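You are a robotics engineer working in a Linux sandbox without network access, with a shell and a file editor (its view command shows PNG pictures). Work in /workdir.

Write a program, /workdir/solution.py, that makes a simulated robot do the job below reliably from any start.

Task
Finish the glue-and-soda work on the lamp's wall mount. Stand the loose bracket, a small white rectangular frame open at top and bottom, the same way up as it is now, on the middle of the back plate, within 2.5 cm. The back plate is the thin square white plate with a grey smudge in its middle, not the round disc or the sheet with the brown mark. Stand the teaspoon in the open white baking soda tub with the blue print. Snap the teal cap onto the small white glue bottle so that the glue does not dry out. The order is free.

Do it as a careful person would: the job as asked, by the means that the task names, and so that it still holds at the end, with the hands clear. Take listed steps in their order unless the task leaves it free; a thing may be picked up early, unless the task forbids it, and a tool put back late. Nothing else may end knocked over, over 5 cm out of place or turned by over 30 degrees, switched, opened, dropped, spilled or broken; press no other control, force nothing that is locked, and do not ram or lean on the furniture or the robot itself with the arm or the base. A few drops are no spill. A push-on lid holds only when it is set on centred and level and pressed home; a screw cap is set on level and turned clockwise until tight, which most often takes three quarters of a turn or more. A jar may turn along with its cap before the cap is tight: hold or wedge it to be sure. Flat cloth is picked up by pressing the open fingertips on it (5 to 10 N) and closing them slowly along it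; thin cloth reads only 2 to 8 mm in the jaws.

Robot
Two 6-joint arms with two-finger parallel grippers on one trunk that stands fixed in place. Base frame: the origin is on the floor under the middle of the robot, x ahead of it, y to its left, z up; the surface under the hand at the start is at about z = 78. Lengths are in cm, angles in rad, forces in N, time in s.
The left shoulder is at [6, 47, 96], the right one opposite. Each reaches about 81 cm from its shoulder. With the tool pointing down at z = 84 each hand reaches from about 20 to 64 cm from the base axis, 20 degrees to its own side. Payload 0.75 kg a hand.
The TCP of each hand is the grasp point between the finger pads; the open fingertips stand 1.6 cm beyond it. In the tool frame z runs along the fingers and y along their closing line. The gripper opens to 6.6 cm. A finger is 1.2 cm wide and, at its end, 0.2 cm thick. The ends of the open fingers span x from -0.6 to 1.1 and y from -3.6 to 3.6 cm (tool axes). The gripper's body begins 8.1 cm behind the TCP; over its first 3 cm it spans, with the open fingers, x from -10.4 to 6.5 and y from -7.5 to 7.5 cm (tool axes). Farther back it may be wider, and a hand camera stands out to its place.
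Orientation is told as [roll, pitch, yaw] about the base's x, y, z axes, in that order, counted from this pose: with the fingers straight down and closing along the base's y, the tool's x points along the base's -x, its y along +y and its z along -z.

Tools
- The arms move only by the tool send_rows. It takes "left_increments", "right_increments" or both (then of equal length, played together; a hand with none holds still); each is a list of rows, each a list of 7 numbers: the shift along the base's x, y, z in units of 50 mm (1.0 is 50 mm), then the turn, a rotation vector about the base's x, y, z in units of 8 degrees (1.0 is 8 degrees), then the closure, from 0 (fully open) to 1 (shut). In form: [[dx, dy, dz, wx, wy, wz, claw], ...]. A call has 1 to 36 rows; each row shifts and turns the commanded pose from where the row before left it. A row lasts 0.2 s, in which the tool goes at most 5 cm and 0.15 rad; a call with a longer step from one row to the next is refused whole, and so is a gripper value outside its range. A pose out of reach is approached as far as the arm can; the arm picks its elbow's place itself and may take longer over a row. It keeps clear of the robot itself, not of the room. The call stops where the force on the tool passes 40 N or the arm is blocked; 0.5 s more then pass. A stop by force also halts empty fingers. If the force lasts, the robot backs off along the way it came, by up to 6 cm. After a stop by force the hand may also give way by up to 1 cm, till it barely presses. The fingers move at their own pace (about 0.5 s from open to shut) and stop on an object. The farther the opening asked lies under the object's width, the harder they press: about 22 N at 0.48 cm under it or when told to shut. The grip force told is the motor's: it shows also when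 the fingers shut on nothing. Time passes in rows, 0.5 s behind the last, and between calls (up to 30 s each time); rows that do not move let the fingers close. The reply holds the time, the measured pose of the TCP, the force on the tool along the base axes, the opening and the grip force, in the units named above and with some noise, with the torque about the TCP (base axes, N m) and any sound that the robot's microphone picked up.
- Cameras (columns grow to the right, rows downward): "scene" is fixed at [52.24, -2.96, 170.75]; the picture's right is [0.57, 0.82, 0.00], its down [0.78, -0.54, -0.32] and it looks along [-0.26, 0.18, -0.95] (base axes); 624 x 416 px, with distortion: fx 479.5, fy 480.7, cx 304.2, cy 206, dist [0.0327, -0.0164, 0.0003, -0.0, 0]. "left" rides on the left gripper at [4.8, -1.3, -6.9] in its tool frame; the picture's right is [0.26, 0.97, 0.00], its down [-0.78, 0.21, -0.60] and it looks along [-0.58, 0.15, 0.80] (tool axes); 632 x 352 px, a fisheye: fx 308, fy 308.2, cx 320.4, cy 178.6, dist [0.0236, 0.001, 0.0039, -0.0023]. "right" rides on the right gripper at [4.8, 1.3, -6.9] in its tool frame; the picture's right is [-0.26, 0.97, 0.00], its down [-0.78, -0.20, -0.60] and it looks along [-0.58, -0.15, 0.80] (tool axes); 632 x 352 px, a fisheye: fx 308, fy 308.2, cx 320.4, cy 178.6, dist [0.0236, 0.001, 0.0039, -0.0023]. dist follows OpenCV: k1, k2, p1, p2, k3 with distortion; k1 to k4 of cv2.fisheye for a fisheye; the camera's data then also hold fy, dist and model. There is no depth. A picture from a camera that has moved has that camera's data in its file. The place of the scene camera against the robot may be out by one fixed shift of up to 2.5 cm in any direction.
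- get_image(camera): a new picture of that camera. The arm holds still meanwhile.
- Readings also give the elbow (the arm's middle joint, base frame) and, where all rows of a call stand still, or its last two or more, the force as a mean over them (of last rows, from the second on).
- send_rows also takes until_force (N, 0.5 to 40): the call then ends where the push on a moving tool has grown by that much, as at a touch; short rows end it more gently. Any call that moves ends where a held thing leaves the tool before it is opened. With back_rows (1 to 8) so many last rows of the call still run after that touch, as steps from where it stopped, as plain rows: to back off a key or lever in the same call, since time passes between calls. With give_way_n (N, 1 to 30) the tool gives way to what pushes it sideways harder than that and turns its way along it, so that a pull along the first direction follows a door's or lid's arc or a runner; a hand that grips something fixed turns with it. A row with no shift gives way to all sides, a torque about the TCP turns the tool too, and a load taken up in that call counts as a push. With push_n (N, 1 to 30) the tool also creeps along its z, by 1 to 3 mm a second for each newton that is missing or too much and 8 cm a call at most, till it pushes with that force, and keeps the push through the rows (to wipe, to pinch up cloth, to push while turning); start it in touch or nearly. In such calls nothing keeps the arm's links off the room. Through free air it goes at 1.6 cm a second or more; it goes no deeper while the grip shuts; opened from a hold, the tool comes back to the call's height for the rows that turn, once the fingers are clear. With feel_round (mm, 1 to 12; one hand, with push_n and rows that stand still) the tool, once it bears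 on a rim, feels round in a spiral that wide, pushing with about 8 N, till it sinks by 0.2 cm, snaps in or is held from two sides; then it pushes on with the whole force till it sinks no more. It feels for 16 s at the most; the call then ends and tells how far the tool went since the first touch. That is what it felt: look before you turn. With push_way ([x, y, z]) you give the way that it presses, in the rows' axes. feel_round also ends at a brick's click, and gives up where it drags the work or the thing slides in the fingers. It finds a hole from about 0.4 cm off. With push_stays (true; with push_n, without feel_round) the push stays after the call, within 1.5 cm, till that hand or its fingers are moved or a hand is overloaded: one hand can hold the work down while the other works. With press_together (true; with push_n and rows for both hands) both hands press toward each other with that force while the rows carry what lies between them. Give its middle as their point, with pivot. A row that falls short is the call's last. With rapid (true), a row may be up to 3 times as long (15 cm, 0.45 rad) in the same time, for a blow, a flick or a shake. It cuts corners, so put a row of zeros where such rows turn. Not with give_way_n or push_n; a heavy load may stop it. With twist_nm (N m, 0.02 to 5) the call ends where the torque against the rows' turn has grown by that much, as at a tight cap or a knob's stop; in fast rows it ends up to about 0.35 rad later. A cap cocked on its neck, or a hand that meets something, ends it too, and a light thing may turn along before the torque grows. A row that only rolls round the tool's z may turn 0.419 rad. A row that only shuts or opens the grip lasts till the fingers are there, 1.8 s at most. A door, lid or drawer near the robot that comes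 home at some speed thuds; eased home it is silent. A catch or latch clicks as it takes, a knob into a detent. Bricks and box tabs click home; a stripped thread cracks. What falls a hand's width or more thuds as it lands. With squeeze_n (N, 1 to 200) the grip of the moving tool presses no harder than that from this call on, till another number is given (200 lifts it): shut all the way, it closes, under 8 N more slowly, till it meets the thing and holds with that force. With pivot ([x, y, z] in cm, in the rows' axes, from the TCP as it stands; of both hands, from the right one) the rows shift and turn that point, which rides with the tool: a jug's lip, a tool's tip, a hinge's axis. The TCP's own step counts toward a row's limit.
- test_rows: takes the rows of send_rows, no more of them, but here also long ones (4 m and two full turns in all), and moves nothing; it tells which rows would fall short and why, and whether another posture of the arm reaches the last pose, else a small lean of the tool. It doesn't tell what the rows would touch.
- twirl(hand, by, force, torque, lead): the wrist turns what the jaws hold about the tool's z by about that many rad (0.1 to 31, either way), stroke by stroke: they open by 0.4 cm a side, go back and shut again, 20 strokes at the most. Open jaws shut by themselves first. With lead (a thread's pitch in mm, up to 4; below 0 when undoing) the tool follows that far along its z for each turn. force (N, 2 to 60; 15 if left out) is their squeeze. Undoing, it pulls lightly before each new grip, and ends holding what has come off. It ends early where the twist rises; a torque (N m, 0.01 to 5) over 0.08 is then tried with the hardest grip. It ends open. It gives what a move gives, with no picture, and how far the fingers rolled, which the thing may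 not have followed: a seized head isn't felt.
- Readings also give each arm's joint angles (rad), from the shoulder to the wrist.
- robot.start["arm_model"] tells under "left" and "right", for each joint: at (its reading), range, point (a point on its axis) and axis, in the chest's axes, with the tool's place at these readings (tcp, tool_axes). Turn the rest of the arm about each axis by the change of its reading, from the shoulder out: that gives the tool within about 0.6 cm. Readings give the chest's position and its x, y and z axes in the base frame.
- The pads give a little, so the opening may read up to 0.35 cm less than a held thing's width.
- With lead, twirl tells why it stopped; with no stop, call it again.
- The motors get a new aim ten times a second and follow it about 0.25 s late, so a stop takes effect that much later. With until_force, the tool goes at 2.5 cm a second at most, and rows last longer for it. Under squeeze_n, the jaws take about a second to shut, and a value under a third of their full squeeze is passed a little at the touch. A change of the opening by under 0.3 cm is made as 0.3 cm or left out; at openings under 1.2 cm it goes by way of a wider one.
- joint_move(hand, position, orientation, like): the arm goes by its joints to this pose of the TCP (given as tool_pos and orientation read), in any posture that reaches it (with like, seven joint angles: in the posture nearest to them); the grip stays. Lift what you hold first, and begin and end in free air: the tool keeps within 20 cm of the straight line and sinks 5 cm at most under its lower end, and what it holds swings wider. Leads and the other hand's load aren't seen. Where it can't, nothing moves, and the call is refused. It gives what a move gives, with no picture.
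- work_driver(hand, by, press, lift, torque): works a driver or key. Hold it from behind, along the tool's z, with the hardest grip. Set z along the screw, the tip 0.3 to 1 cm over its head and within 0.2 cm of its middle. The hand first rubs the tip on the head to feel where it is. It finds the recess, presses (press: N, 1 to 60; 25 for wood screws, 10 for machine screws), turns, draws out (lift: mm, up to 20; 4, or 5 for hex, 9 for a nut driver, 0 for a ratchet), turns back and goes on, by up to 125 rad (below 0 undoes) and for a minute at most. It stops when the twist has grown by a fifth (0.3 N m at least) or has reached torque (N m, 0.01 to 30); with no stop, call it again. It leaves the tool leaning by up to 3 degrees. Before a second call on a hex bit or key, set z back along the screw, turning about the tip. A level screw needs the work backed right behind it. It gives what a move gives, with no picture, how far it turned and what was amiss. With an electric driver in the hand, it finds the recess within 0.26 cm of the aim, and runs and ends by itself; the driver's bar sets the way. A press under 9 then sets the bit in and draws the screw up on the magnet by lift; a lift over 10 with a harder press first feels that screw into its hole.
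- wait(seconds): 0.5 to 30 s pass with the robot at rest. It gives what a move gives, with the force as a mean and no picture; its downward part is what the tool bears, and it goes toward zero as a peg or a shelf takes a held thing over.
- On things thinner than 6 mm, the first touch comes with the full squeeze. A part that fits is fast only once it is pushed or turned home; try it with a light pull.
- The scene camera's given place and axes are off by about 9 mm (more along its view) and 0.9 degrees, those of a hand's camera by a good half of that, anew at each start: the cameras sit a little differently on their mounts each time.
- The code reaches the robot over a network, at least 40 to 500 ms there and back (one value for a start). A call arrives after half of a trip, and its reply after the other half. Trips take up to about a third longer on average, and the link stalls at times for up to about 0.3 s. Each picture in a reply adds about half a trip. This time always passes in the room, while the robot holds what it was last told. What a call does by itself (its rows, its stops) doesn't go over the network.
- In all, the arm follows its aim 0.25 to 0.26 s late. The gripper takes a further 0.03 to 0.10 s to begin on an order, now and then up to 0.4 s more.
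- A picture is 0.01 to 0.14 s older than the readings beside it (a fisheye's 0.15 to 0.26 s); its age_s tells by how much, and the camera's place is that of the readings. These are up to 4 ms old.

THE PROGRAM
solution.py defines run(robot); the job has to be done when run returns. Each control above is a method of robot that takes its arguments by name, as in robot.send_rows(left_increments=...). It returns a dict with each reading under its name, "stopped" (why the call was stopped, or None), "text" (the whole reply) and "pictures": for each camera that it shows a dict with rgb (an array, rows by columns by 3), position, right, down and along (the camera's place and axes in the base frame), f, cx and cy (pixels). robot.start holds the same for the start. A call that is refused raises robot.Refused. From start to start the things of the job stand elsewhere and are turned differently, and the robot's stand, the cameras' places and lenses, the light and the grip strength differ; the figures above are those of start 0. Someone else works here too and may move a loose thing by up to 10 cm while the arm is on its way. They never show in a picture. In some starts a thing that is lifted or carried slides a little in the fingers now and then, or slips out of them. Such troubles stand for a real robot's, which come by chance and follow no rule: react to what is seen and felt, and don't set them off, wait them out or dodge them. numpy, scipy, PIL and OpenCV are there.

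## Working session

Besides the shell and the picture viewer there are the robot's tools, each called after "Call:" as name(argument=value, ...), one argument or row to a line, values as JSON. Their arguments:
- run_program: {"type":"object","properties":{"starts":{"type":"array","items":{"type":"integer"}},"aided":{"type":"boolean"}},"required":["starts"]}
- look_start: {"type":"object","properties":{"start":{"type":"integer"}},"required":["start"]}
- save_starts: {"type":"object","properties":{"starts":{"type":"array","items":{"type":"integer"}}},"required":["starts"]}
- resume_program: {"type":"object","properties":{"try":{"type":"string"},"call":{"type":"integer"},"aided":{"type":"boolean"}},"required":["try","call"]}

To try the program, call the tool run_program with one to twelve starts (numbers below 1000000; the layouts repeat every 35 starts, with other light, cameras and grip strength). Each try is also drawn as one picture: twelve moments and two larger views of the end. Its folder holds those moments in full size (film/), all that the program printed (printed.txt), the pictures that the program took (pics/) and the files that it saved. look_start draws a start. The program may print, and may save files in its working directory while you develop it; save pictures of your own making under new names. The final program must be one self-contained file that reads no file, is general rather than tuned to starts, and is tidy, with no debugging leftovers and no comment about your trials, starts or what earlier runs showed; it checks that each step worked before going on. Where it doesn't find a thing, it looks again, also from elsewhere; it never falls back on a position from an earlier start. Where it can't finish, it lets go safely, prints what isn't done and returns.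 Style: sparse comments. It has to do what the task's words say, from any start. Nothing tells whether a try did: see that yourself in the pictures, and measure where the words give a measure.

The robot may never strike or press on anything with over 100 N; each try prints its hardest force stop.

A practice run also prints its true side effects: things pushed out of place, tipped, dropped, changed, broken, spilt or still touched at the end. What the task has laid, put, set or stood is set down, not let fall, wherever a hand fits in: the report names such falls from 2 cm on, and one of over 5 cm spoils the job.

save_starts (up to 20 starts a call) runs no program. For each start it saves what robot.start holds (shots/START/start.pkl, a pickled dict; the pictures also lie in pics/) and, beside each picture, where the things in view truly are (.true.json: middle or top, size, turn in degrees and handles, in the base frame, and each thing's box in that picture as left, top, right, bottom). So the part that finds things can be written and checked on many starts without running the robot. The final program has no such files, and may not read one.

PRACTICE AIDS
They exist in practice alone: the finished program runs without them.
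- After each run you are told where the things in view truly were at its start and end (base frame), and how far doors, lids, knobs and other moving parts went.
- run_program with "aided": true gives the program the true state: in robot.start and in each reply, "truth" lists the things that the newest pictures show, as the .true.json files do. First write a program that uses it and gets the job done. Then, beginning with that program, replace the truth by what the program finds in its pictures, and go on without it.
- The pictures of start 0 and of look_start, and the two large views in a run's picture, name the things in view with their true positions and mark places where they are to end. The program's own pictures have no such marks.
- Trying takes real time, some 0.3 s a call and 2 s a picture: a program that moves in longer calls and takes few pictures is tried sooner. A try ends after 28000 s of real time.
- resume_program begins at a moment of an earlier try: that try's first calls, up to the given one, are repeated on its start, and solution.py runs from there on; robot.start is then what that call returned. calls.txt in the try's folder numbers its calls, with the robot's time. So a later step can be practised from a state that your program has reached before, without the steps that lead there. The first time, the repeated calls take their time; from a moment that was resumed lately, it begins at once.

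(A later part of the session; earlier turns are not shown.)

```bash
cd /workdir && cat src/c_view.py src/d_arm.py
```

```text
# Pictures

def sample(image, pixels):
    flat = pixels.reshape(-1, pixels.shape[-2], 2).astype(np.float32)
    return cv2.remap(image, flat, None, cv2.INTER_LINEAR).reshape(pixels.shape[:-1] + image.shape[2:])


def blurred(image, sigma):
    return cv2.GaussianBlur(image, (0, 0), sigma)


def ramp(value, zero, one):
    return np.clip((value - zero) / (one - zero), 0, 1)


class View:
    """One picture. Poses given to it are in the camera's frame."""

    def __init__(self, picture):
        self.focal = np.array([picture['f'], picture['fy']])
        self.centre = np.array([picture['cx'], picture['cy']])
        self.dist, self.fisheye = picture['dist'], picture['model'] == 'fisheye'
        self.pose = shift(picture['position'])
        self.pose[:3, :3] = Rotation.from_matrix(np.c_[picture['right'], picture['down'], picture['along']]).as_matrix()
        red, green, blue = cv2.split(np.log(blurred(picture['rgb'].astype(np.float32), 0.7) + 20))
        self.tones = np.dstack([(red + green + blue) / 3, 3 * (red - blue), 3 * (red - green)])
        across, down = (cv2.Sobel(blurred(self.tones, 0.7), -1, *way) / 8 for way in ((1, 0), (0, 1)))
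        xx, xy, yy = (across * across).sum(2), (across * down).sum(2), (down * down).sum(2)
        self.grain = np.dstack([xx - yy, 2 * xy]) / (xx + yy + 0.035 ** 2)[..., None]
        self.free = np.pad(np.ones(np.subtract(red.shape, 6), np.float32), 3)
        self.pixels = np.dstack(np.indices(red.shape)[::-1])
        if self.fisheye:
            self.free[norm((self.pixels - self.centre) / self.focal) > 1.06] = 0
        self.cache, self.colours = {}, {}

    def project(self, points):
        off_axis = np.hypot(points[..., 0], points[..., 1]) + 1e-9
        if self.fisheye:
            ray, terms = np.arctan2(off_axis, points[..., 2]), self.dist[::-1]
        else:
            ray, terms = off_axis / points[..., 2], [self.dist[i] for i in (4, 1, 0)]
        ray = ray * np.polyval([*terms, 1], ray * ray)
        return points[..., :2] * (ray / off_axis)[..., None] * self.focal + self.centre

    def trace(self, poses, edge):
        """Pixels and outward normals of an outline."""
        pixels = self.project(apply(poses, edge[:, :3]))
        ahead = unit(self.project(apply(poses, edge[:, :3] + 0.01 * edge[:, 3:])) - pixels)
        return pixels, ahead[..., ::-1] * [-1, 1]

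    def without(self, solids, margin=3):
        """The mask of usable pixels, less those that convex solids cover."""
        free = self.free.copy()
        for points in solids:
            hull = cv2.convexHull(np.round(self.project(points)).astype(np.int32))
            cv2.fillConvexPoly(free, hull, 0)
            cv2.polylines(free, [hull], True, 0, 2 * margin)
        return free

    def match(self, shape, poses, edge, free, blur):
        """How well the outline lies on the picture at each pose (1 is ideal), and how much of it is in sight."""
        if blur not in self.cache:
            self.cache[blur] = blurred(self.grain, blur) * max(1, blur / 2), blurred(self.tones, blur / 2)
        grain, tones = self.cache[blur]
        pixels, normal = self.trace(poses, edge)
        nx, ny = normal[..., 0], normal[..., 1]
        lined = (sample(grain, pixels) * np.stack([nx * nx - ny * ny, 2 * nx * ny], -1)).sum(-1)
        step = sample(tones, pixels + (1 + blur) * normal) - sample(tones, pixels - (0.5 + blur) * normal)
        seen = sample(free, pixels)
        contrast = np.tanh(np.maximum(step @ TINTS[shape.colour], -0.15) + 1.2 * np.abs(step[..., 0]))
        score = ((lined + contrast) * seen).sum(-1) / np.maximum(2 * seen.sum(-1), len(edge))
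        size = self.focal[0] * norm(np.ptp(edge[:, :3], axis=0)) / norm(poses[..., :3, 3])
        side_on = ramp(norm(np.ptp(pixels, axis=-2)) / size, 0.2, 0.5)
        return score * side_on, seen.mean(-1)

    def edges(self, shape, pixels, normal, reach):
        """Distance to the likeliest edge along each normal, and its strength."""
        offsets = np.arange(-reach - 1, reach + 1.01, 0.5)
        profile = sample(self.tones, pixels[:, None] + offsets[:, None] * normal[:, None])
        slope, offsets = profile[:, 2:] - profile[:, :-2], offsets[1:-1]
        strength = norm(slope) * (0.7 + 0.3 * np.tanh(3 * unit(slope) @ unit(np.array(TINTS[shape.colour]))))
        best = (strength * np.exp(-0.5 * (offsets / reach) ** 2))[:, 1:-1].argmax(1) + 1
        before, peak, after = (strength[np.arange(len(best)), best + i] for i in (-1, 0, 1))
        between = np.clip(0.5 * (before - after) / np.minimum(before - 2 * peak + after, -1e-6), -1, 1)
        return offsets[best] + 0.5 * between, peak

    def snap(self, shape, pose, spread, error, free):
        """Draws the outline onto the edges, starting at pose @ motion(error), under a prior of covariance spread."""
        swell = 0
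        for reach in (5, 4, 3, 2.5, 2, 1.5, 1.5):
            now = pose @ motion(error)
            edge = shape.outline(inv(now)[:3, 3])
            pixels, normal = self.trace(now, edge)
            seen = sample(free, pixels) > 0.5
            if seen.sum() < 10:
                return None
            points, pixels, normal = edge[seen, :3], pixels[seen], normal[seen]
            gap, strength = self.edges(shape, pixels, normal, reach)
            nudged = self.project(apply(pose @ motion(error + 1e-4 * np.eye(6)), points))
            slopes = ((nudged - pixels) * normal).sum(-1).T / 1e-4
            gap = gap + slopes @ error
            for _ in range(4):
                weight = np.minimum(strength / 0.07, 1) / (1 + ((gap - slopes @ error - swell) / (reach / 2)) ** 2) ** 2
                weight *= 2 * min(1, 30 / len(points))
                share = weight / (weight.sum() + 0.5 ** -2)  # blur may swell or shrink the whole outline a little
                weighted = (slopes - share @ slopes).T * weight
                information, pull = weighted @ slopes, weighted @ gap
                error = np.linalg.solve(np.eye(6) + spread @ information, spread @ pull)
                swell = share @ (gap - slopes @ error)
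        now = pose @ motion(error)
        score, seen = self.match(shape, now, edge, free, 0.5)
        return Fit(now, score, seen, information, pull, error @ np.linalg.solve(spread + 1e-9 * np.eye(6), error))

    def track(self, shape, pose, spread, free):
        """The best fit near an expected pose."""
        edge = shape.outline(inv(pose)[:3, 3])
        if len(edge) < 10 or pose[2, 3] < 0.3 * norm(pose[:3, 3]):
            return None
        sparse = edge[::1 + len(edge) // 70]
        values, axes = np.linalg.eigh(spread)
        errors = SCATTER @ (axes * np.sqrt(np.maximum(values, 0))).T
        pixels = self.project(apply(pose @ motion(errors[:100]), sparse[::4, :3]))
        blur = int(np.clip(norm(pixels.std(0)).mean() / 5, 1, 4))
        errors = errors[:200 * blur * blur]
        poses = pose @ motion(errors)
        scores = self.match(shape, poses, sparse, free, blur)[0] - 0.004 * norm(SCATTER[:len(errors)]) ** 2
        pixels, fits = self.project(apply(poses, sparse[::4, :3])), []
        for _ in range(1 + blur):
            best = scores.argmax()
            fits.append(self.snap(shape, pose, spread, errors[best], free))
            scores[norm(pixels - pixels[best]).mean(1) < 2 * blur] = -9
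        fit = max(filter(None, fits), key=lambda fit: fit.score - 0.004 * fit.surprise, default=None)
        if fit and fit.seen > 0.22:
            doubt = 0.004 * fit.surprise + 0.04 * blur + 0.15 * blur * max(0, 0.7 - fit.seen)
            fit.merit = (fit.score - doubt) * (fit.surprise < 30)
            return fit
        return None

    def classify(self, table, free):
        """Tells the colours of things from that of the bare table, which varies smoothly with the light."""
        pixels = self.project(apply(table, grid(np.arange(24, 76), np.arange(-50, 51), [0])))
        pixels = pixels[sample(free, pixels) > 0.5]
        scaled = (self.pixels - pixels.mean(0)) / pixels.std(0)
        terms = np.polynomial.polynomial.polyvander2d(scaled[..., 0], scaled[..., 1], [3, 3])
        tones = self.tones - np.median(sample(self.tones, pixels), 0)
        column, row = pixels.astype(int).T
        basis, values, factors = terms[row, column], tones[row, column], np.zeros((16, 3))
        for scale in (0.3, 0.25, 0.2, 0.15, 0.15, 0.1, 0.1):
            weighted = basis.T / (1 + (norm(values - basis @ factors) / scale) ** 2) ** 2
            factors = np.linalg.solve(weighted @ basis + np.eye(16), weighted @ values)
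        light, warm, red = cv2.split((tones - terms @ factors).astype(np.float32))
        bare = ramp(warm, -0.35, -0.15) * ramp(light, 0.25, 0.12) * ramp(light, -1, -0.7) * ramp(red, -0.5, -0.25)
        self.colours = {'bare': bare, 'grey': 1 - bare * ramp(light, -0.3, -0.1),
                        'white': (1 - bare) * ramp(light, -0.35, 0), 'teal': ramp(red - warm / 2, -0.1, -0.4) * (warm < 0)}

    def likeness(self, shape, poses, edge):
        """Whether the core has the thing's colour and bare table lies round it, from 0 to 1."""
        pixels, normal = self.trace(poses, edge)
        around = pixels + normal * 1.2 * self.focal[0] / norm(poses[..., :3, 3])[..., None, None]
        core = sample(self.colours[shape.colour], self.project(apply(poses, shape.core)))
        return (core.mean(-1) + sample(self.colours['bare'], around).mean(-1) ** 2) / 2

    def hunt(self, shape, table, rests, area, free):
        """Fits of a thing resting anywhere in an area (x from, to, y from, to) of the table, the best first."""
        step = 0.4 if norm(np.ptp(shape.hull[:, :2], axis=0)) < 5 else 0.7
        tile = grid(*[np.arange(step / 2, 8, step) - 4] * 2, [0])
        yaws = turn(2, np.arange(0, 360, 10) * DEG)
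        rests = np.vstack([rest[None] if shape.round and rest[2, 2] > 0.9 else yaws @ rest for rest in rests])
        found = []
        for middle in grid(np.arange(area[0] + 4, area[1] + 4, 8), np.arange(area[2] + 4, area[3] + 4, 8), [0]):
            blur = int(np.clip(0.5 + 0.4 * self.focal[0] / norm(apply(table, middle[None])[0]), 2, 5))
            for rest in rests:
                poses = table @ shift(middle + tile) @ rest
                core = self.project(apply(poses, shape.core))
                poses = poses[(sample(self.colours[shape.colour], core) * sample(free, core)).mean(1) > 0.15]
                edge = shape.outline(inv(table @ shift(middle) @ rest)[:3, 3]) if len(poses) else []
                if len(edge):
                    edge = edge[::1 + len(edge) // 36]
                    scores = self.match(shape, poses, edge, free, blur)[0] + self.likeness(shape, poses, edge)
                    found.append((scores.max(), poses[scores.argmax()]))
        fits, tried = [], []
        for _, pose in sorted(found, key=lambda item: -item[0]):
            if len(tried) < 20 and sum(norm(pose[:3, 3] - other[:3, 3]) < 3 for other in tried) < 4:
                tried.append(pose)
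                axes = np.kron(np.eye(2), (inv(pose) @ table)[:3, :3])
                spread = axes @ np.diag([1, 1, 0.8, 0.02, 0.02, 0.15]) ** 2 @ axes.T
                fit = self.snap(shape, pose, spread, np.zeros(6), free)
                if fit:
                    alike = self.likeness(shape, fit.pose, shape.outline(inv(fit.pose)[:3, 3]))
                    fit.merit = (fit.score + alike) * (0.25 + 0.25 * fit.seen)
                    fits.append(fit)
        return sorted(fits, key=lambda fit: -fit.merit)


class Fit:
    def __init__(self, pose, score, seen, information, pull, surprise):
        self.pose, self.score, self.seen = pose, score, seen
        self.information, self.pull, self.surprise = information, pull, surprise
        self.merit = score


SCATTER = np.vstack([np.zeros(6), 1.4 * np.random.default_rng(0).standard_normal((3200, 6))])


# The robot

class Setback(Exception):
    """A step did not go as planned; the job starts again from a fresh look."""


class Belief:
    """Kalman filter over named errors of six numbers each."""

    def __init__(self, names):
        self.block = {name: slice(6 * i, 6 * i + 6) for i, name in enumerate(names)}
        self.mean, self.cov = np.zeros(6 * len(names)), np.zeros((6 * len(names),) * 2)

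    def __getitem__(self, name):
        return self.mean[self.block[name]]

    def widen(self, name, sigma, frame=np.eye(4)):
        block, scaled = self.block[name], adjoint(frame) * sigma
        self.cov[block, block] += scaled @ scaled.T

    def reset(self, name, sigma, frame=np.eye(4), keep=0.0):
        block = self.block[name]
        self.mean[block] *= keep
        self.cov[block] *= keep
        self.cov[:, block] *= keep
        self.widen(name, np.sqrt(1 - keep ** 2) * np.array(sigma), frame)

    def tie(self, name, slopes):
        """Lets an error share in others."""
        mix = np.eye(len(self.mean))
        mix[self.block[name]] += slopes
        self.cov = mix @ self.cov @ mix.T

    def attach(self, frame, name, offset=np.eye(4)):
        """A frame is a pose and its slopes against all errors. Returns one fixed to it up to the named error."""
        pose, slopes = frame[0] @ offset @ motion(self[name]), frame[1].copy()
        slopes[:, self.block[name]] += adjoint(pose)
        return pose, slopes

    def origin(self):
        return np.eye(4), np.zeros((6, len(self.mean)))

    def update(self, slopes, spread, fit):
        gain = self.cov @ slopes.T @ inv(np.eye(6) + fit.information @ spread)
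        self.mean += gain @ fit.pull
        self.cov -= gain @ fit.information @ slopes @ self.cov
        self.cov = (self.cov + self.cov.T) / 2


class Arm:
    LOW = np.array([-2.6, -1.55, 0.55, -2.85, 0.22, -2.85])
    HIGH = np.array([2.6, 1.36, 2.8, 2.85, 2.08, 2.85])
    SLACK = np.array([0.003, 0.017, 0.005, 0.004, 0.004, 0.003])  # how far friction lets each joint trail
    BODY = np.vstack([np.c_[grid(np.linspace(-8.9, 5, 7), np.linspace(-6, 6, 6), [-9.6]), np.full(42, 1.5)],
                      np.c_[grid(np.linspace(-7.4, 3.5, 4), [-4.5, 0, 4.5], [-13]), np.full(12, 3.0)],
                      [(0, 0, -17, 4.5), (4.8, 0, -8.2, 2.5)]])

    def __init__(self, robot, side, belief):
        self.robot, self.side, self.belief = robot, side, belief
        model = robot.start['arm_model'][side]
        points = np.vstack([np.array(model['point'])[1:6:2], model['tcp']])
        self.shoulder, self.lengths = points[0] + robot.start['chest position'], norm(np.diff(points, axis=0))
        self.claw, self.slack, self.sounds = 0.0, np.zeros(6), ''
        self.joints, self.load, self.practised = None, None, False
        belief.reset((side, 'joints'), np.array([0.8, 0.8, 0.8, 2.3, 1.6, 2.8]) * DEG)
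        belief.reset((side, 'mount'), [0.6, 0.6, 0.6, 0.008, 0.008, 0.008])
        self.read(robot.start)
        self.lens = View(robot.start['pictures'][side])
        self.mount = inv(self.links(self.joints)[2]) @ self.lens.pose

    def links(self, joints):
        """Poses of the elbow, the wrist and the tool."""
        q, reach = np.moveaxis(joints, -1, 0), shift(np.outer(self.lengths, Z))
        elbow = shift(self.shoulder) @ turn(2, q[0]) @ turn(1, q[1]) @ reach[0]
        wrist = elbow @ turn(1, q[2]) @ reach[1]
        return elbow, wrist, wrist @ turn(2, q[3]) @ turn(1, q[4]) @ turn(2, q[5]) @ reach[2]

    def angles(self, tool):
        upper, fore, hand = self.lengths
        wrist = tool[..., :3, 3] - hand * tool[..., :3, 2] - self.shoulder
        span = norm(wrist)
        bend = np.arccos(np.clip((span ** 2 - upper ** 2 - fore ** 2) / (2 * upper * fore), -1, 1))
        waist = np.arctan2(wrist[..., 1], wrist[..., 0])
        lean = np.arccos(wrist[..., 2] / span) - np.arctan2(fore * np.sin(bend), upper + fore * np.cos(bend))
        rest = turn(1, -lean - bend) @ turn(2, -waist) @ tool
        return np.stack([waist, lean, bend, np.arctan2(rest[..., 1, 2], rest[..., 0, 2]),
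                         np.arccos(np.clip(rest[..., 2, 2], -1, 1)),
                         np.arctan2(rest[..., 2, 1], -rest[..., 2, 0])], -1)

    def frame(self):
        """Where the tool truly is, as far as is known."""
        joints = self.joints + self.belief[self.side, 'joints']
        pose, slopes = self.links(joints)[2], self.belief.origin()[1]
        nudged = self.links(joints + 1e-5 * np.eye(6))[2]
        slopes[:, self.belief.block[self.side, 'joints']] = twist_of(nudged @ inv(pose)).T / 1e-5
        return self.belief.attach((pose, slopes), (self.side, 'drift'))

    @property
    def pose(self):
        return self.frame()[0]

    def solve(self, goal):
        """The true joint angles that bring the tool to a goal."""
        return self.angles(goal @ inv(motion(self.belief[self.side, 'drift'])))

    def strain(self, goals):
        joints = self.solve(goals)
        margin = np.minimum(joints - self.LOW, self.HIGH - joints)
        cost = 6 * (np.maximum(0.35 - margin, 0) ** 2).sum(-1) + 0.03 * (joints[..., [3, 5]] ** 2).sum(-1)
        cost += 2 * ramp(joints[..., 2], 1, 0.55) ** 2  # in a stretched arm, friction reads as a large force
        return np.where(margin.min(-1) > 0, cost, np.inf)

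    def balls(self, joints, width):
        """Centres and radii of balls that fill the forearm and the gripper."""
        _, wrist, tool = self.links(joints)
        fingers = np.vstack(Fingers(width).solids)
        forearm = apply(wrist, np.outer(np.arange(0, -25, -5), Z))
        centres = np.concatenate([forearm, apply(tool, self.BODY[:, :3]), apply(tool, fingers)], -2)
        return centres, np.r_[np.full(5, 5.0), self.BODY[:, 3], np.zeros(len(fingers))]

    def solids(self):
        """Convex parts that cover the arm, the fingers first."""
        elbow, wrist, _ = self.links(self.joints)
        hand = Fingers(self.width).solids + [grid([-10.5, 6.5], [-7.5, 7.5], [-8, -18])]
        corners = np.array([self.shoulder, elbow[:3, 3], wrist[:3, 3]])[:, None] + grid(*[[-4.5, 4.5]] * 3)
        return [apply(self.pose, part) for part in hand] + [np.vstack(corners[:2]), np.vstack(corners[1:])]

    def sees(self, tools, points, width):
        """The share of some points that the hand's camera would see from each pose."""
        free = self.lens.without([apply(inv(self.mount), part) for part in Fingers(width).solids])
        return sample(free, self.lens.project(apply(inv(tools @ self.mount), points))).mean(-1)

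    def locate(self, tool):
        joints = self.angles(tool)
        keep = 0 if self.joints is None else np.exp(-np.abs(joints - self.joints).sum())
        self.belief.reset((self.side, 'drift'), [0.15, 0.15, 0.15, 0.005, 0.005, 0.005], keep=keep)
        self.joints = joints

    def read(self, reply):
        self.reply, self.width = reply, reply[self.side + '_width']
        self.force = np.array(reply[self.side + '_ft_force'])
        self.sounds += str(reply.get('heard') or '')
        tool = shift(reply[self.side + '_tool_pos'])
        tool[:3, :3] = Rotation.from_euler('xyz', reply[self.side + '_orientation']).as_matrix()
        self.locate(tool @ DOWN)

    def play(self, steps, rests=1, **options):
        """Plays steps of the tool; tells whether they ran to their end."""
        steps = np.vstack([np.reshape(steps, (-1, 6)), np.zeros((rests, 6))])
        rows = np.c_[steps[:, :3] / 5, steps[:, 3:] / (8 * DEG), np.full(len(steps), self.claw)]
        for part in np.array_split(rows, 1 + (len(rows) - 1) // 36):
            self.read(self.robot.send_rows(**{self.side + '_increments': part.tolist()}, **options))
            if self.load and (self.width < self.load.girth or 'left the tool' in str(self.reply['stopped'])):
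                thing = self.load
                thing.put(thing.pose, np.zeros(6))
                thing.fallen = True
                thing.miss('slipped out of the fingers')
            if self.reply['stopped']:
                return False
        return True

    def follow(self, route, pace=4.0):
        """Moves along a dense route of true joint angles, gently at its ends, and takes up the joints' slack."""
        def steps(joints):
            tools = self.links(joints - self.belief[self.side, 'joints'])[2]
            return difference(tools[1:], tools[:-1])

        aims = [route[0] + self.slack]
        for before, after in zip(route, route[1:]):
            self.slack = np.clip(self.slack + 5 * (after - before), -self.SLACK, self.SLACK)
            aims.append(after + self.slack)
        fine = steps(np.array(aims))
        effort = np.r_[0, np.cumsum(np.maximum(norm(fine[:, :3]) / pace, norm(fine[:, 3:]) / 0.14) + 1e-9)]
        time = np.linspace(0, 1, 1 + int(np.ceil(1.3 * effort[-1])))
        marks = effort[-1] * (time - 0.25 * np.sin(2 * np.pi * time) / (2 * np.pi))
        if not self.play(steps(np.stack([np.interp(marks, effort, aim) for aim in np.transpose(aims)], 1))):
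            raise Setback(f"the {self.side} arm was stopped: {self.reply['stopped']}")

    def route(self, goal, lift=0.0):
        """From here to a goal by the joints, with the shoulder raised in between."""
        start, end = self.solve(self.pose), np.clip(self.solve(goal), self.LOW - 0.1, self.HIGH + 0.1)
        up = lift * np.eye(6)[1]
        return np.vstack([np.linspace(start, start - up, 5)[:-1], np.linspace(start - up, end - up, 25),
                          np.linspace(end - up, end, 5)[1:]])

    def move(self, goal, pace=4.0):
        self.follow(self.route(goal), pace)

    def grip(self, width, squeeze=200):
        self.claw = float(np.clip(1 - width / 6.6, 0, 1))
        self.play([], rests=7, squeeze_n=squeeze)
```

```bash
cd /workdir && cat src/e_world.py
```

```text
# What is where

GOOD = 0.3  # merit of a fit that counts as a sighting
PLATFORM = (19, 85)  # front and top of the robot's own stand


class Thing:
    def __init__(self, name, belief):
        self.name, self.shape, self.belief = name, SHAPES[name], belief
        self.base, self.holder, self.girth = shift([42, 0, TABLE]), None, 0
        self.lost, self.handled, self.fallen, self.placed = True, False, False, False
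        self.last, self.mistakes = None, []  # where a hand last saw or left it, and where it was wrongly supposed

    def frame(self):
        return self.belief.attach(self.holder.frame() if self.holder else self.belief.origin(), self.name, self.base)

    @property
    def pose(self):
        return self.frame()[0]

    @property
    def middle(self):
        return apply(self.pose, self.shape.hull).mean(0)

    @property
    def pivot(self):
        """The frame that errors are told in: between the finger pads, or else with the base's axes."""
        return inv(self.base) @ shift([PAD, 0, TIP - 0.5] if self.holder else self.base[:3, 3])

    def put(self, pose, sigma, holder=None):
        if self.holder:
            self.holder.load, self.last = None, pose[:3, 3]
        if holder:
            holder.load, self.handled, pose = self, True, inv(holder.pose) @ pose
        self.holder, self.base, self.lost = holder, pose, False
        self.belief.reset(self.name, sigma, self.pivot)

    def strayed(self, place):
        return 0 if self.last is None else norm((place - self.last)[:2])

    def miss(self, how='is not where it was expected'):
        self.lost, self.placed = True, False
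        if self.last is None or self.strayed(self.pose[:3, 3]) > 3:
            self.mistakes.append(self.pose[:3, 3])
        raise Setback(f'the {self.name} {how}')


class World:
    AREA = (21, 69, -46, 50)
    SLIDE, NUDGE = [0.4, 0.02, 0.5, 0.02, 0.12, 0.02], [0.8, 0.8, 0, 0, 0, 0.08]

    def __init__(self, robot):
        self.robot = robot
        sides = ('left', 'right')
        self.belief = Belief(['scene', *SHAPES] + [(s, part) for s in sides for part in ('joints', 'drift', 'mount')])
        self.belief.reset('scene', [1.5, 1.5, 2, 0.015, 0.015, 0.015])
        self.arms = [Arm(robot, side, self.belief) for side in sides]
        self.things = {name: Thing(name, self.belief) for name in SHAPES}
        self.clutter = np.zeros((0, 3))
        self.view = self.viewer = self.backdrop = None

    def known(self):
        return [thing for thing in self.things.values() if not thing.lost]

    def shoot(self, arm=None):
        name = arm.side if arm else 'scene'
        self.view, self.viewer = View(self.robot.get_image(camera=name)['pictures'][name]), arm
        if arm:
            arm.locate(self.view.pose @ inv(arm.mount))

    def camera(self):
        arm = self.viewer
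        if arm:
            return self.belief.attach(arm.frame(), (arm.side, 'mount'), arm.mount)
        return self.belief.attach(self.belief.origin(), 'scene', self.view.pose)

    def mask(self, things=(), margin=3):
        """Pixels that neither the robot nor some things cover."""
        solids = [part for arm in self.arms for part in arm.solids()[:4 if arm is self.viewer else None]]
        solids += [apply(thing.pose, thing.shape.hull) for thing in things]
        solids = [apply(inv(self.camera()[0]), points) for points in solids]
        return self.view.without([points for points in solids if points[:, 2].min() > 0], margin)

    def measure(self, shape, frame, free, least=GOOD):
        """Fits a shape near its frame in the newest picture; a fit of enough merit goes into the belief."""
        camera = self.camera()
        pose, slopes = inv(camera[0]) @ frame[0], adjoint(inv(frame[0])) @ (frame[1] - camera[1])
        spread = slopes @ self.belief.cov @ slopes.T + np.diag([0.025] * 3 + [0.004] * 3) ** 2
        fit = self.view.track(shape, pose, spread, free)
        if fit and fit.merit > least:
            self.belief.update(slopes, spread, fit)
        return fit

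    def spot(self, thing, least=GOOD):
        """The fit of a thing, or None if it is out of sight."""
        eye = self.camera()[0][:3, 3]
        distance = np.inf if thing.name == 'plate' else norm(thing.middle - eye)
        nearer = [other for other in self.known() if other is not thing and other.name not in ('plate', 'spoon')
                  and norm(other.middle - eye) < distance]
        return self.measure(thing.shape, thing.frame(), self.mask(nearer), least)

    def mind_shift(self, thing):
        """Loosens what is known of a thing's pose if it fits the picture clearly better a little way off."""
        before, cov = self.spot(thing, np.inf), self.belief.cov.copy()
        if before and before.seen > 0.3:
            self.belief.widen(thing.name, self.SLIDE if thing.holder else self.NUDGE, thing.pivot)
            after = self.spot(thing, np.inf)
            if not after or after.merit < max(GOOD + 0.05, before.merit + 0.05):
                self.belief.cov = cov

    def look(self, arm=None, doubted=None):
        """Takes a picture and tells how well each thing that should be in it fits, as far as it is in sight."""
        self.shoot(arm)
        for thing in filter(None, (arm and arm.load, doubted)):
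            self.mind_shift(thing)
        fits = {thing: self.spot(thing, np.inf) for thing in self.known()}
        fits = {thing: self.spot(thing) for thing in sorted(filter(fits.get, fits), key=lambda t: -fits[t].merit)}
        return {thing: fit.merit / min(1, 2 * fit.seen) for thing, fit in fits.items() if fit}

    def confirm(self, thing, *arms, least=GOOD):
        """Checks by some hands' cameras, or else from above, that a thing is still at its place."""
        merits = [seen[thing] for seen in (self.look(arm, thing) for arm in arms) if thing in seen]
        if (max(merits) if merits else self.look().get(thing, 1)) < least:
            thing.miss()
        if merits:
            thing.last = thing.pose[:3, 3]

    def hunt(self, thing, area=AREA):
        """Searches the newest picture for a thing whose place is not known."""
        camera, slopes = self.camera()
        table = inv(camera) @ shift(TABLE * Z)
        if not self.view.colours:
            self.view.classify(table, self.mask())
        rests, options = thing.shape.rests[:None if thing.fallen else 1], []
        taken = [other for other in self.known() if other.name != 'plate' or not thing.handled]
        for fit in self.view.hunt(thing.shape, table, rests, area, self.mask(taken)):
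            pose = camera @ fit.pose
            rest = max(rests, key=lambda rest: rest[2, :3] @ pose[2, :3])
            sight = pose[:3, 3] - camera[:3, 3]
            place = camera[:3, 3] + sight * (TABLE + rest[2, 3] - camera[2, 3]) / sight[2]
            merit = fit.merit - 0.15 * sum(norm(place - other) < 2 for other in thing.mistakes)
            merit -= 0.1 * ramp(thing.strayed(place), 12, 30)
            if not self.viewer and thing.strayed(place) > 4:  # what lay there from the start is something else
                edge = thing.shape.outline(inv(fit.pose)[:3, 3])
                merit -= 0.5 * max(0, self.backdrop.match(thing.shape, fit.pose, edge, self.backdrop.free, 0.5)[0])
            options.append((merit, shift(place - rest[:3, 3]) @ turn(2, bearing((pose @ inv(rest))[:, 0])) @ rest))
        merit, pose = max(options, key=lambda option: option[0], default=(0, None))
        if merit > 0.55:
            thing.put(pose, [0.4, 0.4, 0.01, 0, 0, 0.1])
            self.belief.tie(thing.name, adjoint(thing.pivot)[:, :2] @ (adjoint(shift(-pose[:3, 3])) @ slopes)[:2])
            self.spot(thing)

    def sight(self):
        return self.view, inv(self.camera()[0]), self.mask()

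    def seek(self, shape, poses, sigma, sights):
        """The pose, near one of those given, that some pictures best agree on, and its merit."""
        spread, options = np.diag(sigma) ** 2, []
        scores = [sum(view.match(shape, eye @ pose, shape.outline(inv(eye @ pose)[:3, 3]), free, 3)[0]
                      for view, eye, free in sights) for pose in poses]
        for pose in poses[np.argsort(scores)[-8:]]:
            fits = [view.track(shape, eye @ pose, spread, free) for view, eye, free in sights]
            merits = [fit.merit if fit else 0 for fit in fits]
            best = np.argmax(merits)
            options.append((inv(sights[best][1]) @ fits[best].pose if fits[best] else pose, np.mean(sorted(merits)[-2:])))
        return max(options, key=lambda option: option[1])

    def survey(self):
        """With the arms aside, checks every thing from above and notes what else stands on the table."""
        for arm in self.arms:
            self.park(arm)
        for thing, merit in self.look().items():
            thing.lost = merit < GOOD and not thing.holder and not thing.placed
        self.view.classify(inv(self.camera()[0]) @ shift(TABLE * Z), self.mask())
        self.backdrop = self.backdrop or self.view
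        for thing in self.things.values():
            if thing.lost:
                self.hunt(thing)
        if not any(arm.load for arm in self.arms):
            eye, odd = inv(self.camera()[0]), blurred(self.mask(self.known(), 8) * (1 - self.view.colours['bare']), 2)
            points = grid(np.arange(24, 78, 1.5), np.arange(-45, 60, 1.5), TABLE + np.arange(1, 12, 2.5))
            feet = points * [1, 1, 0] + TABLE * Z
            self.clutter = points[(sample(odd, self.view.project(apply(eye, points))) > 0.6)
                                  & (sample(blurred(odd, 6), self.view.project(apply(eye, feet))) > 0.15)]

    def find(self, thing):
        """Searches the table with the hands' cameras, outward from where a lost thing was last."""
        last = (thing.pose[:3, 3] if thing.last is None else thing.last) * [1, 1, 0] + TABLE * Z
        points = grid([29, 43, 57], np.arange(-36, 46, 18), [TABLE])
        for point in [last, *points[np.argsort(norm(points - last))]]:
            arm = min(self.arms, key=lambda arm: norm(arm.shoulder - point) - 99 * bool(arm.load))
            if thing.lost and self.overlook(arm, point, distance=26):
                self.look(arm)
                self.hunt(thing, (max(point[0] - 16, self.AREA[0]), point[0] + 16, point[1] - 16, point[1] + 16))
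        if thing.lost:
            thing.fallen = True
            raise Setback(f'the {thing.name} was not found')

    def gaps(self, arm, joints, width, ignore=()):
        """Clearance of the arm and its load from the table and the things, and from the clutter."""
        centres, radii = arm.balls(joints, width)
        heights = (centres[..., 2] - radii)[:, radii > 0]
        clouds = [np.zeros((1, 3))]
        for thing in self.known():
            if thing not in ignore and thing.holder is arm:
                load = apply(arm.links(joints)[2] @ inv(arm.pose) @ thing.pose, thing.shape.cloud[::2])
                centres, radii = np.hstack([centres, load]), np.r_[radii, np.zeros(load.shape[1])]
                heights = np.hstack([heights, load[..., 2]])
            elif thing not in ignore:
                clouds.append(apply(thing.pose, thing.shape.cloud))
        floor = np.where(centres[..., 0] - radii < PLATFORM[0], centres[..., 2] - radii - PLATFORM[1], 9).min(1)
        hard, soft = ((cKDTree(np.vstack(points)).query(centres, distance_upper_bound=9)[0] - radii).min(1)
                      for points in (clouds, [clouds[0], self.clutter]))
        return np.minimum(hard, np.minimum(floor, heights.min(1) - TABLE)), soft

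    def room(self, thing, poses):
        """Clearance of a thing at each pose from all else on the table."""
        others = [apply(other.pose, other.shape.cloud) for other in self.known() if other is not thing]
        points = apply(poses, thing.shape.hull)
        gaps = cKDTree(np.vstack([self.clutter, *others])).query(points)[0]
        return np.minimum(gaps, points[..., 0] - self.AREA[0]).min(1)

    def cost(self, arm, goals, width, ignore=(), least=0.5):
        """Infinite for poses that are out of reach or leave less than the least gap."""
        cost = arm.strain(goals)
        able = np.isfinite(cost)
        if able.any():
            hard, soft = self.gaps(arm, arm.solve(goals[able]), width, ignore)
            cost[able] += np.where(hard < least, np.inf, 3 * ramp(hard, least + 2, least) ** 3) + 4 * ramp(soft, 2, -1) ** 2
        return cost

    def travel(self, arm, goal):
        """Goes to a goal by the lowest route that is clear."""
        routes = [arm.route(goal, lift) for lift in (0, 0.08, 0.16, 0.26, 0.4)]
        risks = []
        for route in routes:
            hard, soft = self.gaps(arm, route, arm.width)
            risks.append(ramp(min(3, hard[0], hard[-1]) - hard.min(), 0.3, 3) * 10
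                         + ramp(min(2, soft[0], soft[-1]) - soft.min(), 0.3, 3) * 3)
        arm.follow(routes[np.argmin(np.array(risks) + 0.05 * np.arange(len(routes)))])

    def withdraw(self, arm):
        """Straight up, until the fingers and their load are above the things."""
        parts = arm.solids()[:4] + ([apply(arm.load.pose, arm.load.shape.hull)] if arm.load else [])
        rise = TABLE + (6 if arm.load is self.things['bracket'] else 11) - np.vstack(parts)[:, 2].min()
        if rise > 0.5:
            arm.move(shift(rise * Z) @ arm.pose, 2)

    def park(self, arm):
        """Clears the view from above; a load stays low over the table."""
        goals = pointing([[30, np.copysign(52, arm.shoulder[1]), TABLE + 27]], 0, 0)
        if arm.load:
            goals = shift(np.vstack([circle(24, 0, 24), circle(24, 6, 24)])) @ arm.pose
            places = goals[:, :3, 3]
            cost = self.cost(arm, goals, arm.width, least=2) + 0.1 * (norm(places - arm.shoulder) + places[:, 2])
            cost += 5 * ramp(places[:, 0], 32, 24)
            goals = goals[np.argsort(cost)[:min(1, np.isfinite(cost).sum())]]
        if len(goals) and norm(arm.pose[:3, 3] - goals[0, :3, 3]) > 6:
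            self.travel(arm, goals[0])

    def take_over(self, arm):
        for other in self.arms:
            if other is not arm:
                self.park(other)

    def overlook(self, arm, point, facing=None, distance=20, slant=0):
        """Turns the camera to a point from some way off, if asked facing a certain way; tells whether it could."""
        yaw, tilt = grid(np.arange(0, 360, 15), np.arange(-20, 71, 10)).T * DEG
        width, off_axis = (arm.width, 0.27) if arm.load else (6.6, 0.4)
        goals = pointing(point, yaw, tilt) @ shift([off_axis * (distance + 7) - 4.8, 0, -distance])
        cost = self.cost(arm, goals, width, least=2) + 1.5 * (tilt - slant) ** 2 + 99 * (tilt < slant - 0.4)
        cost += 0.1 * norm(arm.solve(goals) - arm.joints) ** 2 if facing is None else 4 - 4 * np.cos(yaw - facing)
        if cost.min() < 99:
            if not slant:
                self.take_over(arm)
            self.travel(arm, goals[cost.argmin()])
            if arm.width < width - 0.5:
                arm.grip(width)
        return cost.min() < 99

    def observe(self, arm, thing):
        """Posts a hand to watch a thing from its own side, out of the other one's way."""
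        return self.overlook(arm, thing.middle + 2 * Z, bearing(thing.middle - arm.shoulder), 27, 0.8)

    def inspect(self, arm, thing, facing=None):
        if self.overlook(arm, thing.middle, facing):
            self.confirm(thing, arm)

    def practise(self, arm, things):
        """Learns the errors of an arm from its own fingers and from views of things."""
        for width in (0, 6.6):
            arm.grip(width)
            self.shoot(arm)
            self.measure(Fingers(arm.width), arm.frame(), self.view.free)
        for thing, swing in zip(things, (-0.9, 0.9)):
            self.overlook(arm, thing.middle, bearing(thing.middle - arm.shoulder) + swing)
            self.look(arm)
        arm.practised = True
```

```bash
cd /workdir && cat src/f_jobs.py
```

```text
# The jobs

class Hold:
    """A place to grip a thing at, the axis that the jaws close along (None: across a round thing) and its width."""

    def __init__(self, spot, axis, width, opening, depth, cost=0.0, leans=(0,)):
        self.spot, self.axis, self.width, self.opening = np.array([spot]), axis, width, opening
        self.depth, self.cost, self.leans = depth, cost, leans

    def tools(self, pose):
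        """Tool poses for this hold on a thing at a pose, and their costs."""
        across = np.cross(pose[:3, 2], Z) if self.axis is None else pose[:3, :3] @ self.axis
        if norm(across) < 0.4:
            yaws = np.arange(0, 360, 15) * DEG
        else:
            yaws = bearing(across) + np.array([-90, 90]) * DEG
        yaw, tilt, lean = grid(yaws, np.arange(-45, 46, 15) * DEG, self.leans).T
        spot = apply(pose, self.spot)[0]
        tools = pointing(spot, yaw, tilt) @ turn(0, lean) @ shift([-PAD, 0, self.depth - TIP])
        tips = apply(tools, grid([PAD - 0.5, PAD + 0.5], [-self.opening / 2, self.opening / 2], [TIP]))
        low = ramp(spot[2] - TABLE, 0.85, 0.25)  # a low spot needs the fingertips right on the table
        tools = shift(np.outer(np.maximum(TABLE - 0.25 * low - tips[..., 2].min(1), 0), Z)) @ tools
        return tools, self.cost + 3 * low + tilt ** 2 + 6 * np.abs(lean) + (np.inf if abs(across[2]) > 0.4 else 0)


class Job:
    """Takes a thing to its target."""
    squeeze, needs_watching, views = 200, False, 1

    def __init__(self, world):
        self.world, (self.thing, self.target) = world, (world.things[name] for name in self.names)
        self.arm = self.hold = self.goal = None

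    def endings(self, arm, hold, grasp, joints, goals, cost):
        """What it costs to bring the thing to each goal with a grasp."""
        tools, world = goals @ grasp, self.world
        hovers, outline = shift(self.hover * Z) @ tools, apply(self.target.pose, self.target.shape.hull)
        cost = cost + world.cost(arm, tools, hold.opening, [self.thing]) + arm.strain(hovers)
        cost += 0.7 * (1 + tools[:, 2, 2]) + 0.03 * norm(arm.solve(tools) - joints) ** 2
        return cost + 0.5 * ramp(arm.sees(hovers, outline, hold.width), 0.5, 0.2)

    def ways(self, pose, goals, cost):
        """Arm, hold and grasp for the thing at a pose, and for each such way a row of costs, one to a goal."""
        ways, table = [None], [np.full(len(goals), np.inf)]
        for arm in self.world.arms:
            options = []
            for hold in self.holds:
                tools, costs = hold.tools(pose)
                for back, share in ((0, 1), (4, 0.3), (9, 0.3)):
                    costs += share * self.world.cost(arm, tools @ shift(-back * Z), hold.opening, [self.thing])
                options += [(costs[i], hold, tools[i]) for i in np.flatnonzero(np.isfinite(costs))]
            for start, hold, tool in sorted(options, key=lambda option: option[0])[:40]:
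                ways.append((arm, hold, inv(pose) @ tool))
                table.append(start + self.endings(*ways[-1], arm.solve(tool), goals, cost))
        return ways, np.array(table)

    def stops(self):
        """Free places on the table to set the thing down at, and their costs."""
        x, y, yaw = grid(np.arange(29, 54, 4), np.arange(-32, 33, 4), np.arange(0, 360, 45) * DEG)[::3].T
        stops = shift(np.c_[x, y, 0 * x + TABLE]) @ turn(2, yaw)
        cost = 0.03 * sum(norm(stops[:, :3, 3] - thing.middle) for thing in (self.thing, self.target))
        free = self.world.room(self.thing, stops) > 3
        return stops[free], cost[free]

    def relay(self, stops, cost):
        """The stop that is cheapest together with the way on from it."""
        cheap = np.argsort(cost)[:min(90, np.isfinite(cost).sum()):3]
        if not len(cheap):
            raise Setback(f'no arm can move the {self.thing.name}')
        return min(cheap, key=lambda i: cost[i] + min(99, self.ways(stops[i], *self.goals())[1].min()))

    def plan(self):
        """The arm and the grasp that lead to the target, or else to a stop on the way."""
        ways, table = self.ways(self.thing.pose, *self.goals())
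        if np.isfinite(table.min()):
            return ways[table.min(1).argmin()]
        stops, cost = self.stops()
        ways, table = self.ways(self.thing.pose, stops, cost)
        return ways[table[:, self.relay(stops, table.min(0))].argmin()]

    def pick(self):
        world, thing = self.world, self.thing
        arm, hold, grasp = self.plan()
        self.arm, self.hold = arm, hold
        if not arm.practised:
            world.practise(arm, [self.target, thing])
        world.inspect(arm, self.target)
        world.inspect(arm, thing)
        arm.grip(hold.opening)
        world.travel(arm, thing.pose @ grasp @ shift(-9 * Z))
        world.confirm(thing, arm)
        for back in (5, 3, 1.5, 0.6, 0):
            arm.move(thing.pose @ grasp @ shift(-back * Z), 1.5)
            if back > 1:
                world.confirm(thing, arm, least=GOOD / 2)
        arm.grip(0, self.squeeze)
        thing.girth = max(0.05, hold.width - 0.7)
        if not thing.girth < arm.width < hold.width + 0.5:
            thing.miss('was not gripped')
        held = inv(arm.pose) @ thing.pose
        held[1, 3] -= apply(held, hold.spot)[0, 1]
        thing.put(arm.pose @ held, self.play, arm)
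        arm.move(shift(3 * Z) @ arm.pose, 1.5)
        if not self.mind_roll():
            world.look(arm)

    def mind_roll(self):
        return False

    def in_hand(self, goals, cost):
        return self.endings(self.arm, self.hold, inv(self.thing.pose) @ self.arm.pose, self.arm.joints, goals, cost)

    def above(self, height, goal=None):
        goal = self.target.pose @ self.goal if goal is None else goal
        return shift(height * Z) @ goal @ inv(self.thing.pose) @ self.arm.pose

    def approach(self, heights):
        """Carries the thing over its goal and down, looking before each step; the other hand may have to help see."""
        world, arm, (goals, cost) = self.world, self.arm, self.goals()
        cost = self.in_hand(goals, cost)
        if not np.isfinite(cost.min()):
            self.set_aside()
            raise Setback(f'the {self.thing.name} has to be taken anew')
        self.goal, eyes = inv(self.target.pose) @ goals[cost.argmin()], [arm]
        if self.needs_watching:
            eyes += [other for other in world.arms if other is not arm and world.observe(other, self.target)]
        for height in (self.hover, *heights):
            if height == self.hover:
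                world.travel(arm, self.above(height))
            else:
                arm.move(self.above(height), 1.5)
            if self.mind_roll():
                world.withdraw(arm)
                return self.approach(heights)
            world.confirm(self.target, *eyes, least=GOOD if height == self.hover else GOOD / 2)

    def let_go(self):
        arm = self.arm
        self.thing.put(self.thing.pose, [0.3, 0.3, 0.2, 0.03, 0.03, 0.05])
        arm.grip(self.hold.opening)
        arm.move(shift(7 * unit(Z - 0.5 * arm.pose[:3, 2])) @ arm.pose, 1.5)

    def set_aside(self):
        stops, cost = self.stops()
        stop = stops[self.relay(stops, self.in_hand(stops, cost))]
        self.world.travel(self.arm, self.above(4, stop))
        for height in (1.5, 0.5, 0):
            self.world.look(self.arm)
            self.arm.move(self.above(height, stop), 1)
        self.let_go()

    def sight(self):
        return self.world.sight()

    def arrived(self):
        """Looks at the target from several sides and tells whether the thing is there."""
        world, thing, sights = self.world, self.thing, []
        thing.placed, facing = False, bearing(-thing.pose[:, 0])
        for swing in (None, 1.0, -1.0) if self.views == 1 else (0.5, -0.5, 1.8, -1.8):
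            world.inspect(self.arm, self.target, swing and facing + swing)
            sights.append(self.sight())
            if len(sights) >= self.views:
                shape, poses, sigma = self.rests()
                pose, merit = world.seek(shape, poses, sigma, sights[-self.views - 1:])
                if merit > GOOD + 0.03:
                    thing.put(pose, sigma)
                    thing.placed = self.settled()
                    return True
        return False

    def check(self):
        self.arrived()
        if not self.thing.placed:
            raise Setback(f'the {self.thing.name} has not ended as it should')

    def attempt(self):
        world, thing = self.world, self.thing
        world.survey()
        world.find(self.target)
        left_near = thing.handled and not thing.holder and thing.strayed(self.target.middle) < 12
        if not (left_near and self.arrived()):
            self.carry()
        elif not thing.placed:
            self.mend()

    def carry(self):
        self.world.find(self.thing)
        if not self.thing.holder:
            self.pick()
        self.deliver()
        self.check()

    def mend(self):
        self.carry()

    def recover(self):
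        if self.arm:
            if self.arm.load:
                self.arm.play([], rests=4)
            elif self.arm.claw == 1:
                self.arm.grip(self.hold.opening)
            self.world.withdraw(self.arm)


class BracketJob(Job):
    names, task = ('bracket', 'plate'), 'stand the bracket on the back plate'
    holds = [Hold((0, 0, 2.8), Y, 4, 5.8, 1.5), *(Hold((x, 0, 3.2), Y, 4, 5.2, 0.9, 0.7) for x in (-2, 0, 2)),
             *(Hold((0, y, 3.3), Y, 0.3, 1.8, 0.7, 2.5) for y in (-1.85, 1.85)),
             *(Hold((x, 0, 3.3), X, 0.3, 1.8, 0.7, 2.5) for x in (-3.35, 3.35))]
    play, hover = [0.2, 0.05, 0.2, 0.01, 0.05, 0.02], 4

    def goals(self):
        yaws = np.arange(0, 360, 15) * DEG
        return self.target.pose @ shift(0.2 * Z) @ turn(2, yaws), 0 * yaws

    def deliver(self):
        self.approach((2, 1, 0.4))
        self.arm.move(self.above(-0.1), 1)
        self.let_go()

    def rests(self):
        return self.thing.shape, self.goals()[0][:12], [0.7, 0.7, 0.1, 0.01, 0.01, 0.1]

    def settled(self):
        return norm(self.thing.pose[:3, 3] - self.target.pose[:3, 3]) < 1.5


class CapJob(Job):
    names, task = ('cap', 'bottle'), 'snap the cap onto the glue bottle'
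    holds = [Hold((0, 0, 1.9), None, 1.2, 3.2, 0.8), Hold((0, 0, 1.9), None, 1.2, 2.2, 0.8, 0.7)]
    play, hover = [0.15, 0.04, 0.15, 0.02, 0.06, 0.02], 5
    snapped = False

    def goals(self):
        yaws = np.arange(0, 360, 15) * DEG
        return self.target.pose @ shift(6.6 * Z) @ turn(2, yaws), 0 * yaws

    def deliver(self):
        arm = self.arm
        self.approach((3.6, 2.8))
        for _ in range(6):
            if norm(difference(self.above(2.5), arm.pose)[:2]) < 0.12:
                break
            arm.move(self.above(2.5), 1)
            self.world.confirm(self.target, arm)
        for height in (1.6, 0.8):
            arm.move(self.above(height), 1)
            self.world.confirm(self.target, arm, least=GOOD / 2)
        self.press(self.above(0))
        self.let_go()

    def press(self, seat):
        """Bears down step by step, holding the line, until the cap snaps; then takes the load off again."""
        arm = self.arm
        start, sent, arm.sounds = arm.pose, np.zeros(6), ''
        for _ in range(20):
            step = difference(seat, arm.pose)
            sunk, step[2] = step[2], -0.35
            ended = arm.play(step, rests=2)
            sent = sent + step if ended else difference(arm.pose, start)
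            if 'snap' in arm.sounds or not ended or arm.force[2] > 36 or sunk > 0.7:
                break
        arm.play([(difference(arm.pose, start) - sent) / 4] * 4)
        self.snapped = self.snapped or 'snap' in arm.sounds

    def mend(self):
        """A cap that slid in the grip before it snapped is pressed home with the shut fingertips."""
        world, arm, bottle = self.world, self.arm, self.target
        yaw, tilt = grid(np.arange(0, 360, 15), [-15, 0, 15]).T * DEG
        tools = pointing(apply(bottle.pose, 9.5 * Z[None])[0], yaw, tilt)
        tools = tools @ shift(-np.outer(PAD + 0.4 * np.sign(tilt), X) - TIP * Z)
        cost = world.cost(arm, tools, 0, [self.thing]) + 8 * tilt ** 2 + 0.03 * norm(arm.solve(tools) - arm.joints) ** 2
        if not np.isfinite(cost.min()):
            raise Setback('the cap is out of reach')
        touch = inv(bottle.pose) @ tools[cost.argmin()]
        world.travel(arm, shift(5 * Z) @ bottle.pose @ touch)
        for height in (3, 1.8, 1.2):
            world.confirm(bottle, arm, least=GOOD / 2)
            arm.move(shift(height * Z) @ bottle.pose @ touch, 1.5)
        arm.grip(0)
        for height in (0.7, 0.3):
            arm.move(shift(height * Z) @ bottle.pose @ touch, 1)
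        self.press(bottle.pose @ touch)
        arm.move(shift(6 * Z) @ arm.pose, 1.5)
        self.check()

    def rests(self):
        return self.thing.shape, self.goals()[0][:1], [0.2, 0.2, 0.3, 0.03, 0.03, 0.01]

    def settled(self):
        return self.snapped


class SpoonJob(Job):
    names, task = ('spoon', 'tub'), 'stand the teaspoon in the soda tub'
    holds = [*(Hold((x, 0, 0.96 + 0.2 * x), Y, 0.55, 2.8, 1.0) for x in (-2, -0.5)),
             *(Hold((x, 0, 0.96 + 0.2 * x), Y, 0.55, 1.8, 1.0, 0.8, (-0.2, 0, 0.2)) for x in (-3.5, -2, -0.5, 0.8))]
    play, hover = [0.2, 0.05, 0.15, 0.05, 0.06, 0.03], 8
    squeeze, needs_watching, views = 12, True, 2

    def leaning(self, out, yaw, pitch, roll):
        tips = self.target.pose @ turn(2, yaw) @ shift(np.outer(out, X) + 0.6 * Z)
        return tips @ turn(1, pitch) @ turn(0, roll) @ shift([-7, 0, -0.7])

    def goals(self):
        yaw, pitch, roll = grid(np.arange(0, 360, 20), [52, 62, 72], np.arange(-90, 91, 30)).T * DEG
        return self.leaning(2.6 * np.cos(pitch) + 0.2, yaw, pitch, roll), 0.2 * roll ** 2

    def mind_roll(self):
        """Held by its edges, the flat handle may roll onto its faces, one way or the other."""
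        world, arm, handle = self.world, self.arm, shift(self.hold.spot[0]) @ turn(1, -0.2)
        held = inv(arm.pose) @ self.thing.pose @ handle
        if arm.width > 0.33 or abs(held[1, 2]) > 0.7:
            return False
        arm.play([], rests=8)
        along = unit(held[:3, 0] * [1, 0, 1])
        held[:3, :3] = np.c_[along, np.cross(Y, along), Y]
        world.shoot(arm)
        poses = arm.pose @ held @ turn(0, [0, np.pi]) @ inv(handle)
        pose, _ = world.seek(self.thing.shape, poses, [0.2, 0.2, 0.05, 0.03, 0.03, 0.08], [world.sight()])
        self.thing.put(pose, [0.2, 0.05, 0.2, 0.03, 0.15, 0.03], arm)
        return True

    def deliver(self):
        self.approach((7, 4, 2, 0.8))
        self.arm.move(self.above(0), 1)
        self.let_go()

    def sight(self):
        """Leaves out the tub's own edges, which would pass for the handle."""
        view, eye, free = self.world.sight()
        tub = eye @ self.target.pose
        edges = np.vstack([self.target.shape.outline(inv(tub)[:3, 3])[:, :3], circle(4.1, 6.85, 80)])
        for pixel in np.round(view.project(apply(tub, edges))).astype(int):
            cv2.circle(free, pixel.tolist(), 4, 0, -1)
        return view, eye, free

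    def rests(self):
        yaw, pitch, roll = grid(np.arange(0, 360, 5), [43, 50, 58, 68], [0, 180]).T * DEG
        return Spoon(7), self.leaning(6.3 / np.tan(pitch) - 3.9, yaw, pitch, roll), [0.3, 0.3, 0.3, 0.25, 0.05, 0.05]

    def settled(self):
        return True


def succeeds(job, step, robot):
    """Runs a step of a job; after a setback the hand is brought back to a safe height."""
    try:
        step()
        return True
    except (Setback, robot.Refused) as setback:
        print(f'{job.task}: {setback}')
    for _ in range(3):
        try:
            job.recover()
            break
        except (Setback, robot.Refused) as setback:
            print(f'{job.task}: {setback}')
    return False


def run(robot):
    world = World(robot)
    jobs = [kind(world) for kind in (BracketJob, CapJob, SpoonJob)]
    for _ in range(2):
        for job in jobs:
            for _ in range(5):
                if not job.thing.placed:
                    succeeds(job, job.attempt, robot)
            if job.thing.holder:
                succeeds(job, job.set_aside, robot)
        for job in jobs[:-1]:
            if job.thing.placed:
                succeeds(job, job.check, robot)
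        if all(job.thing.placed for job in jobs):
            break
    succeeds(jobs[-1], world.survey, robot)
    for job in jobs:
        print('done:' if job.thing.placed else 'NOT DONE:', job.task)
```

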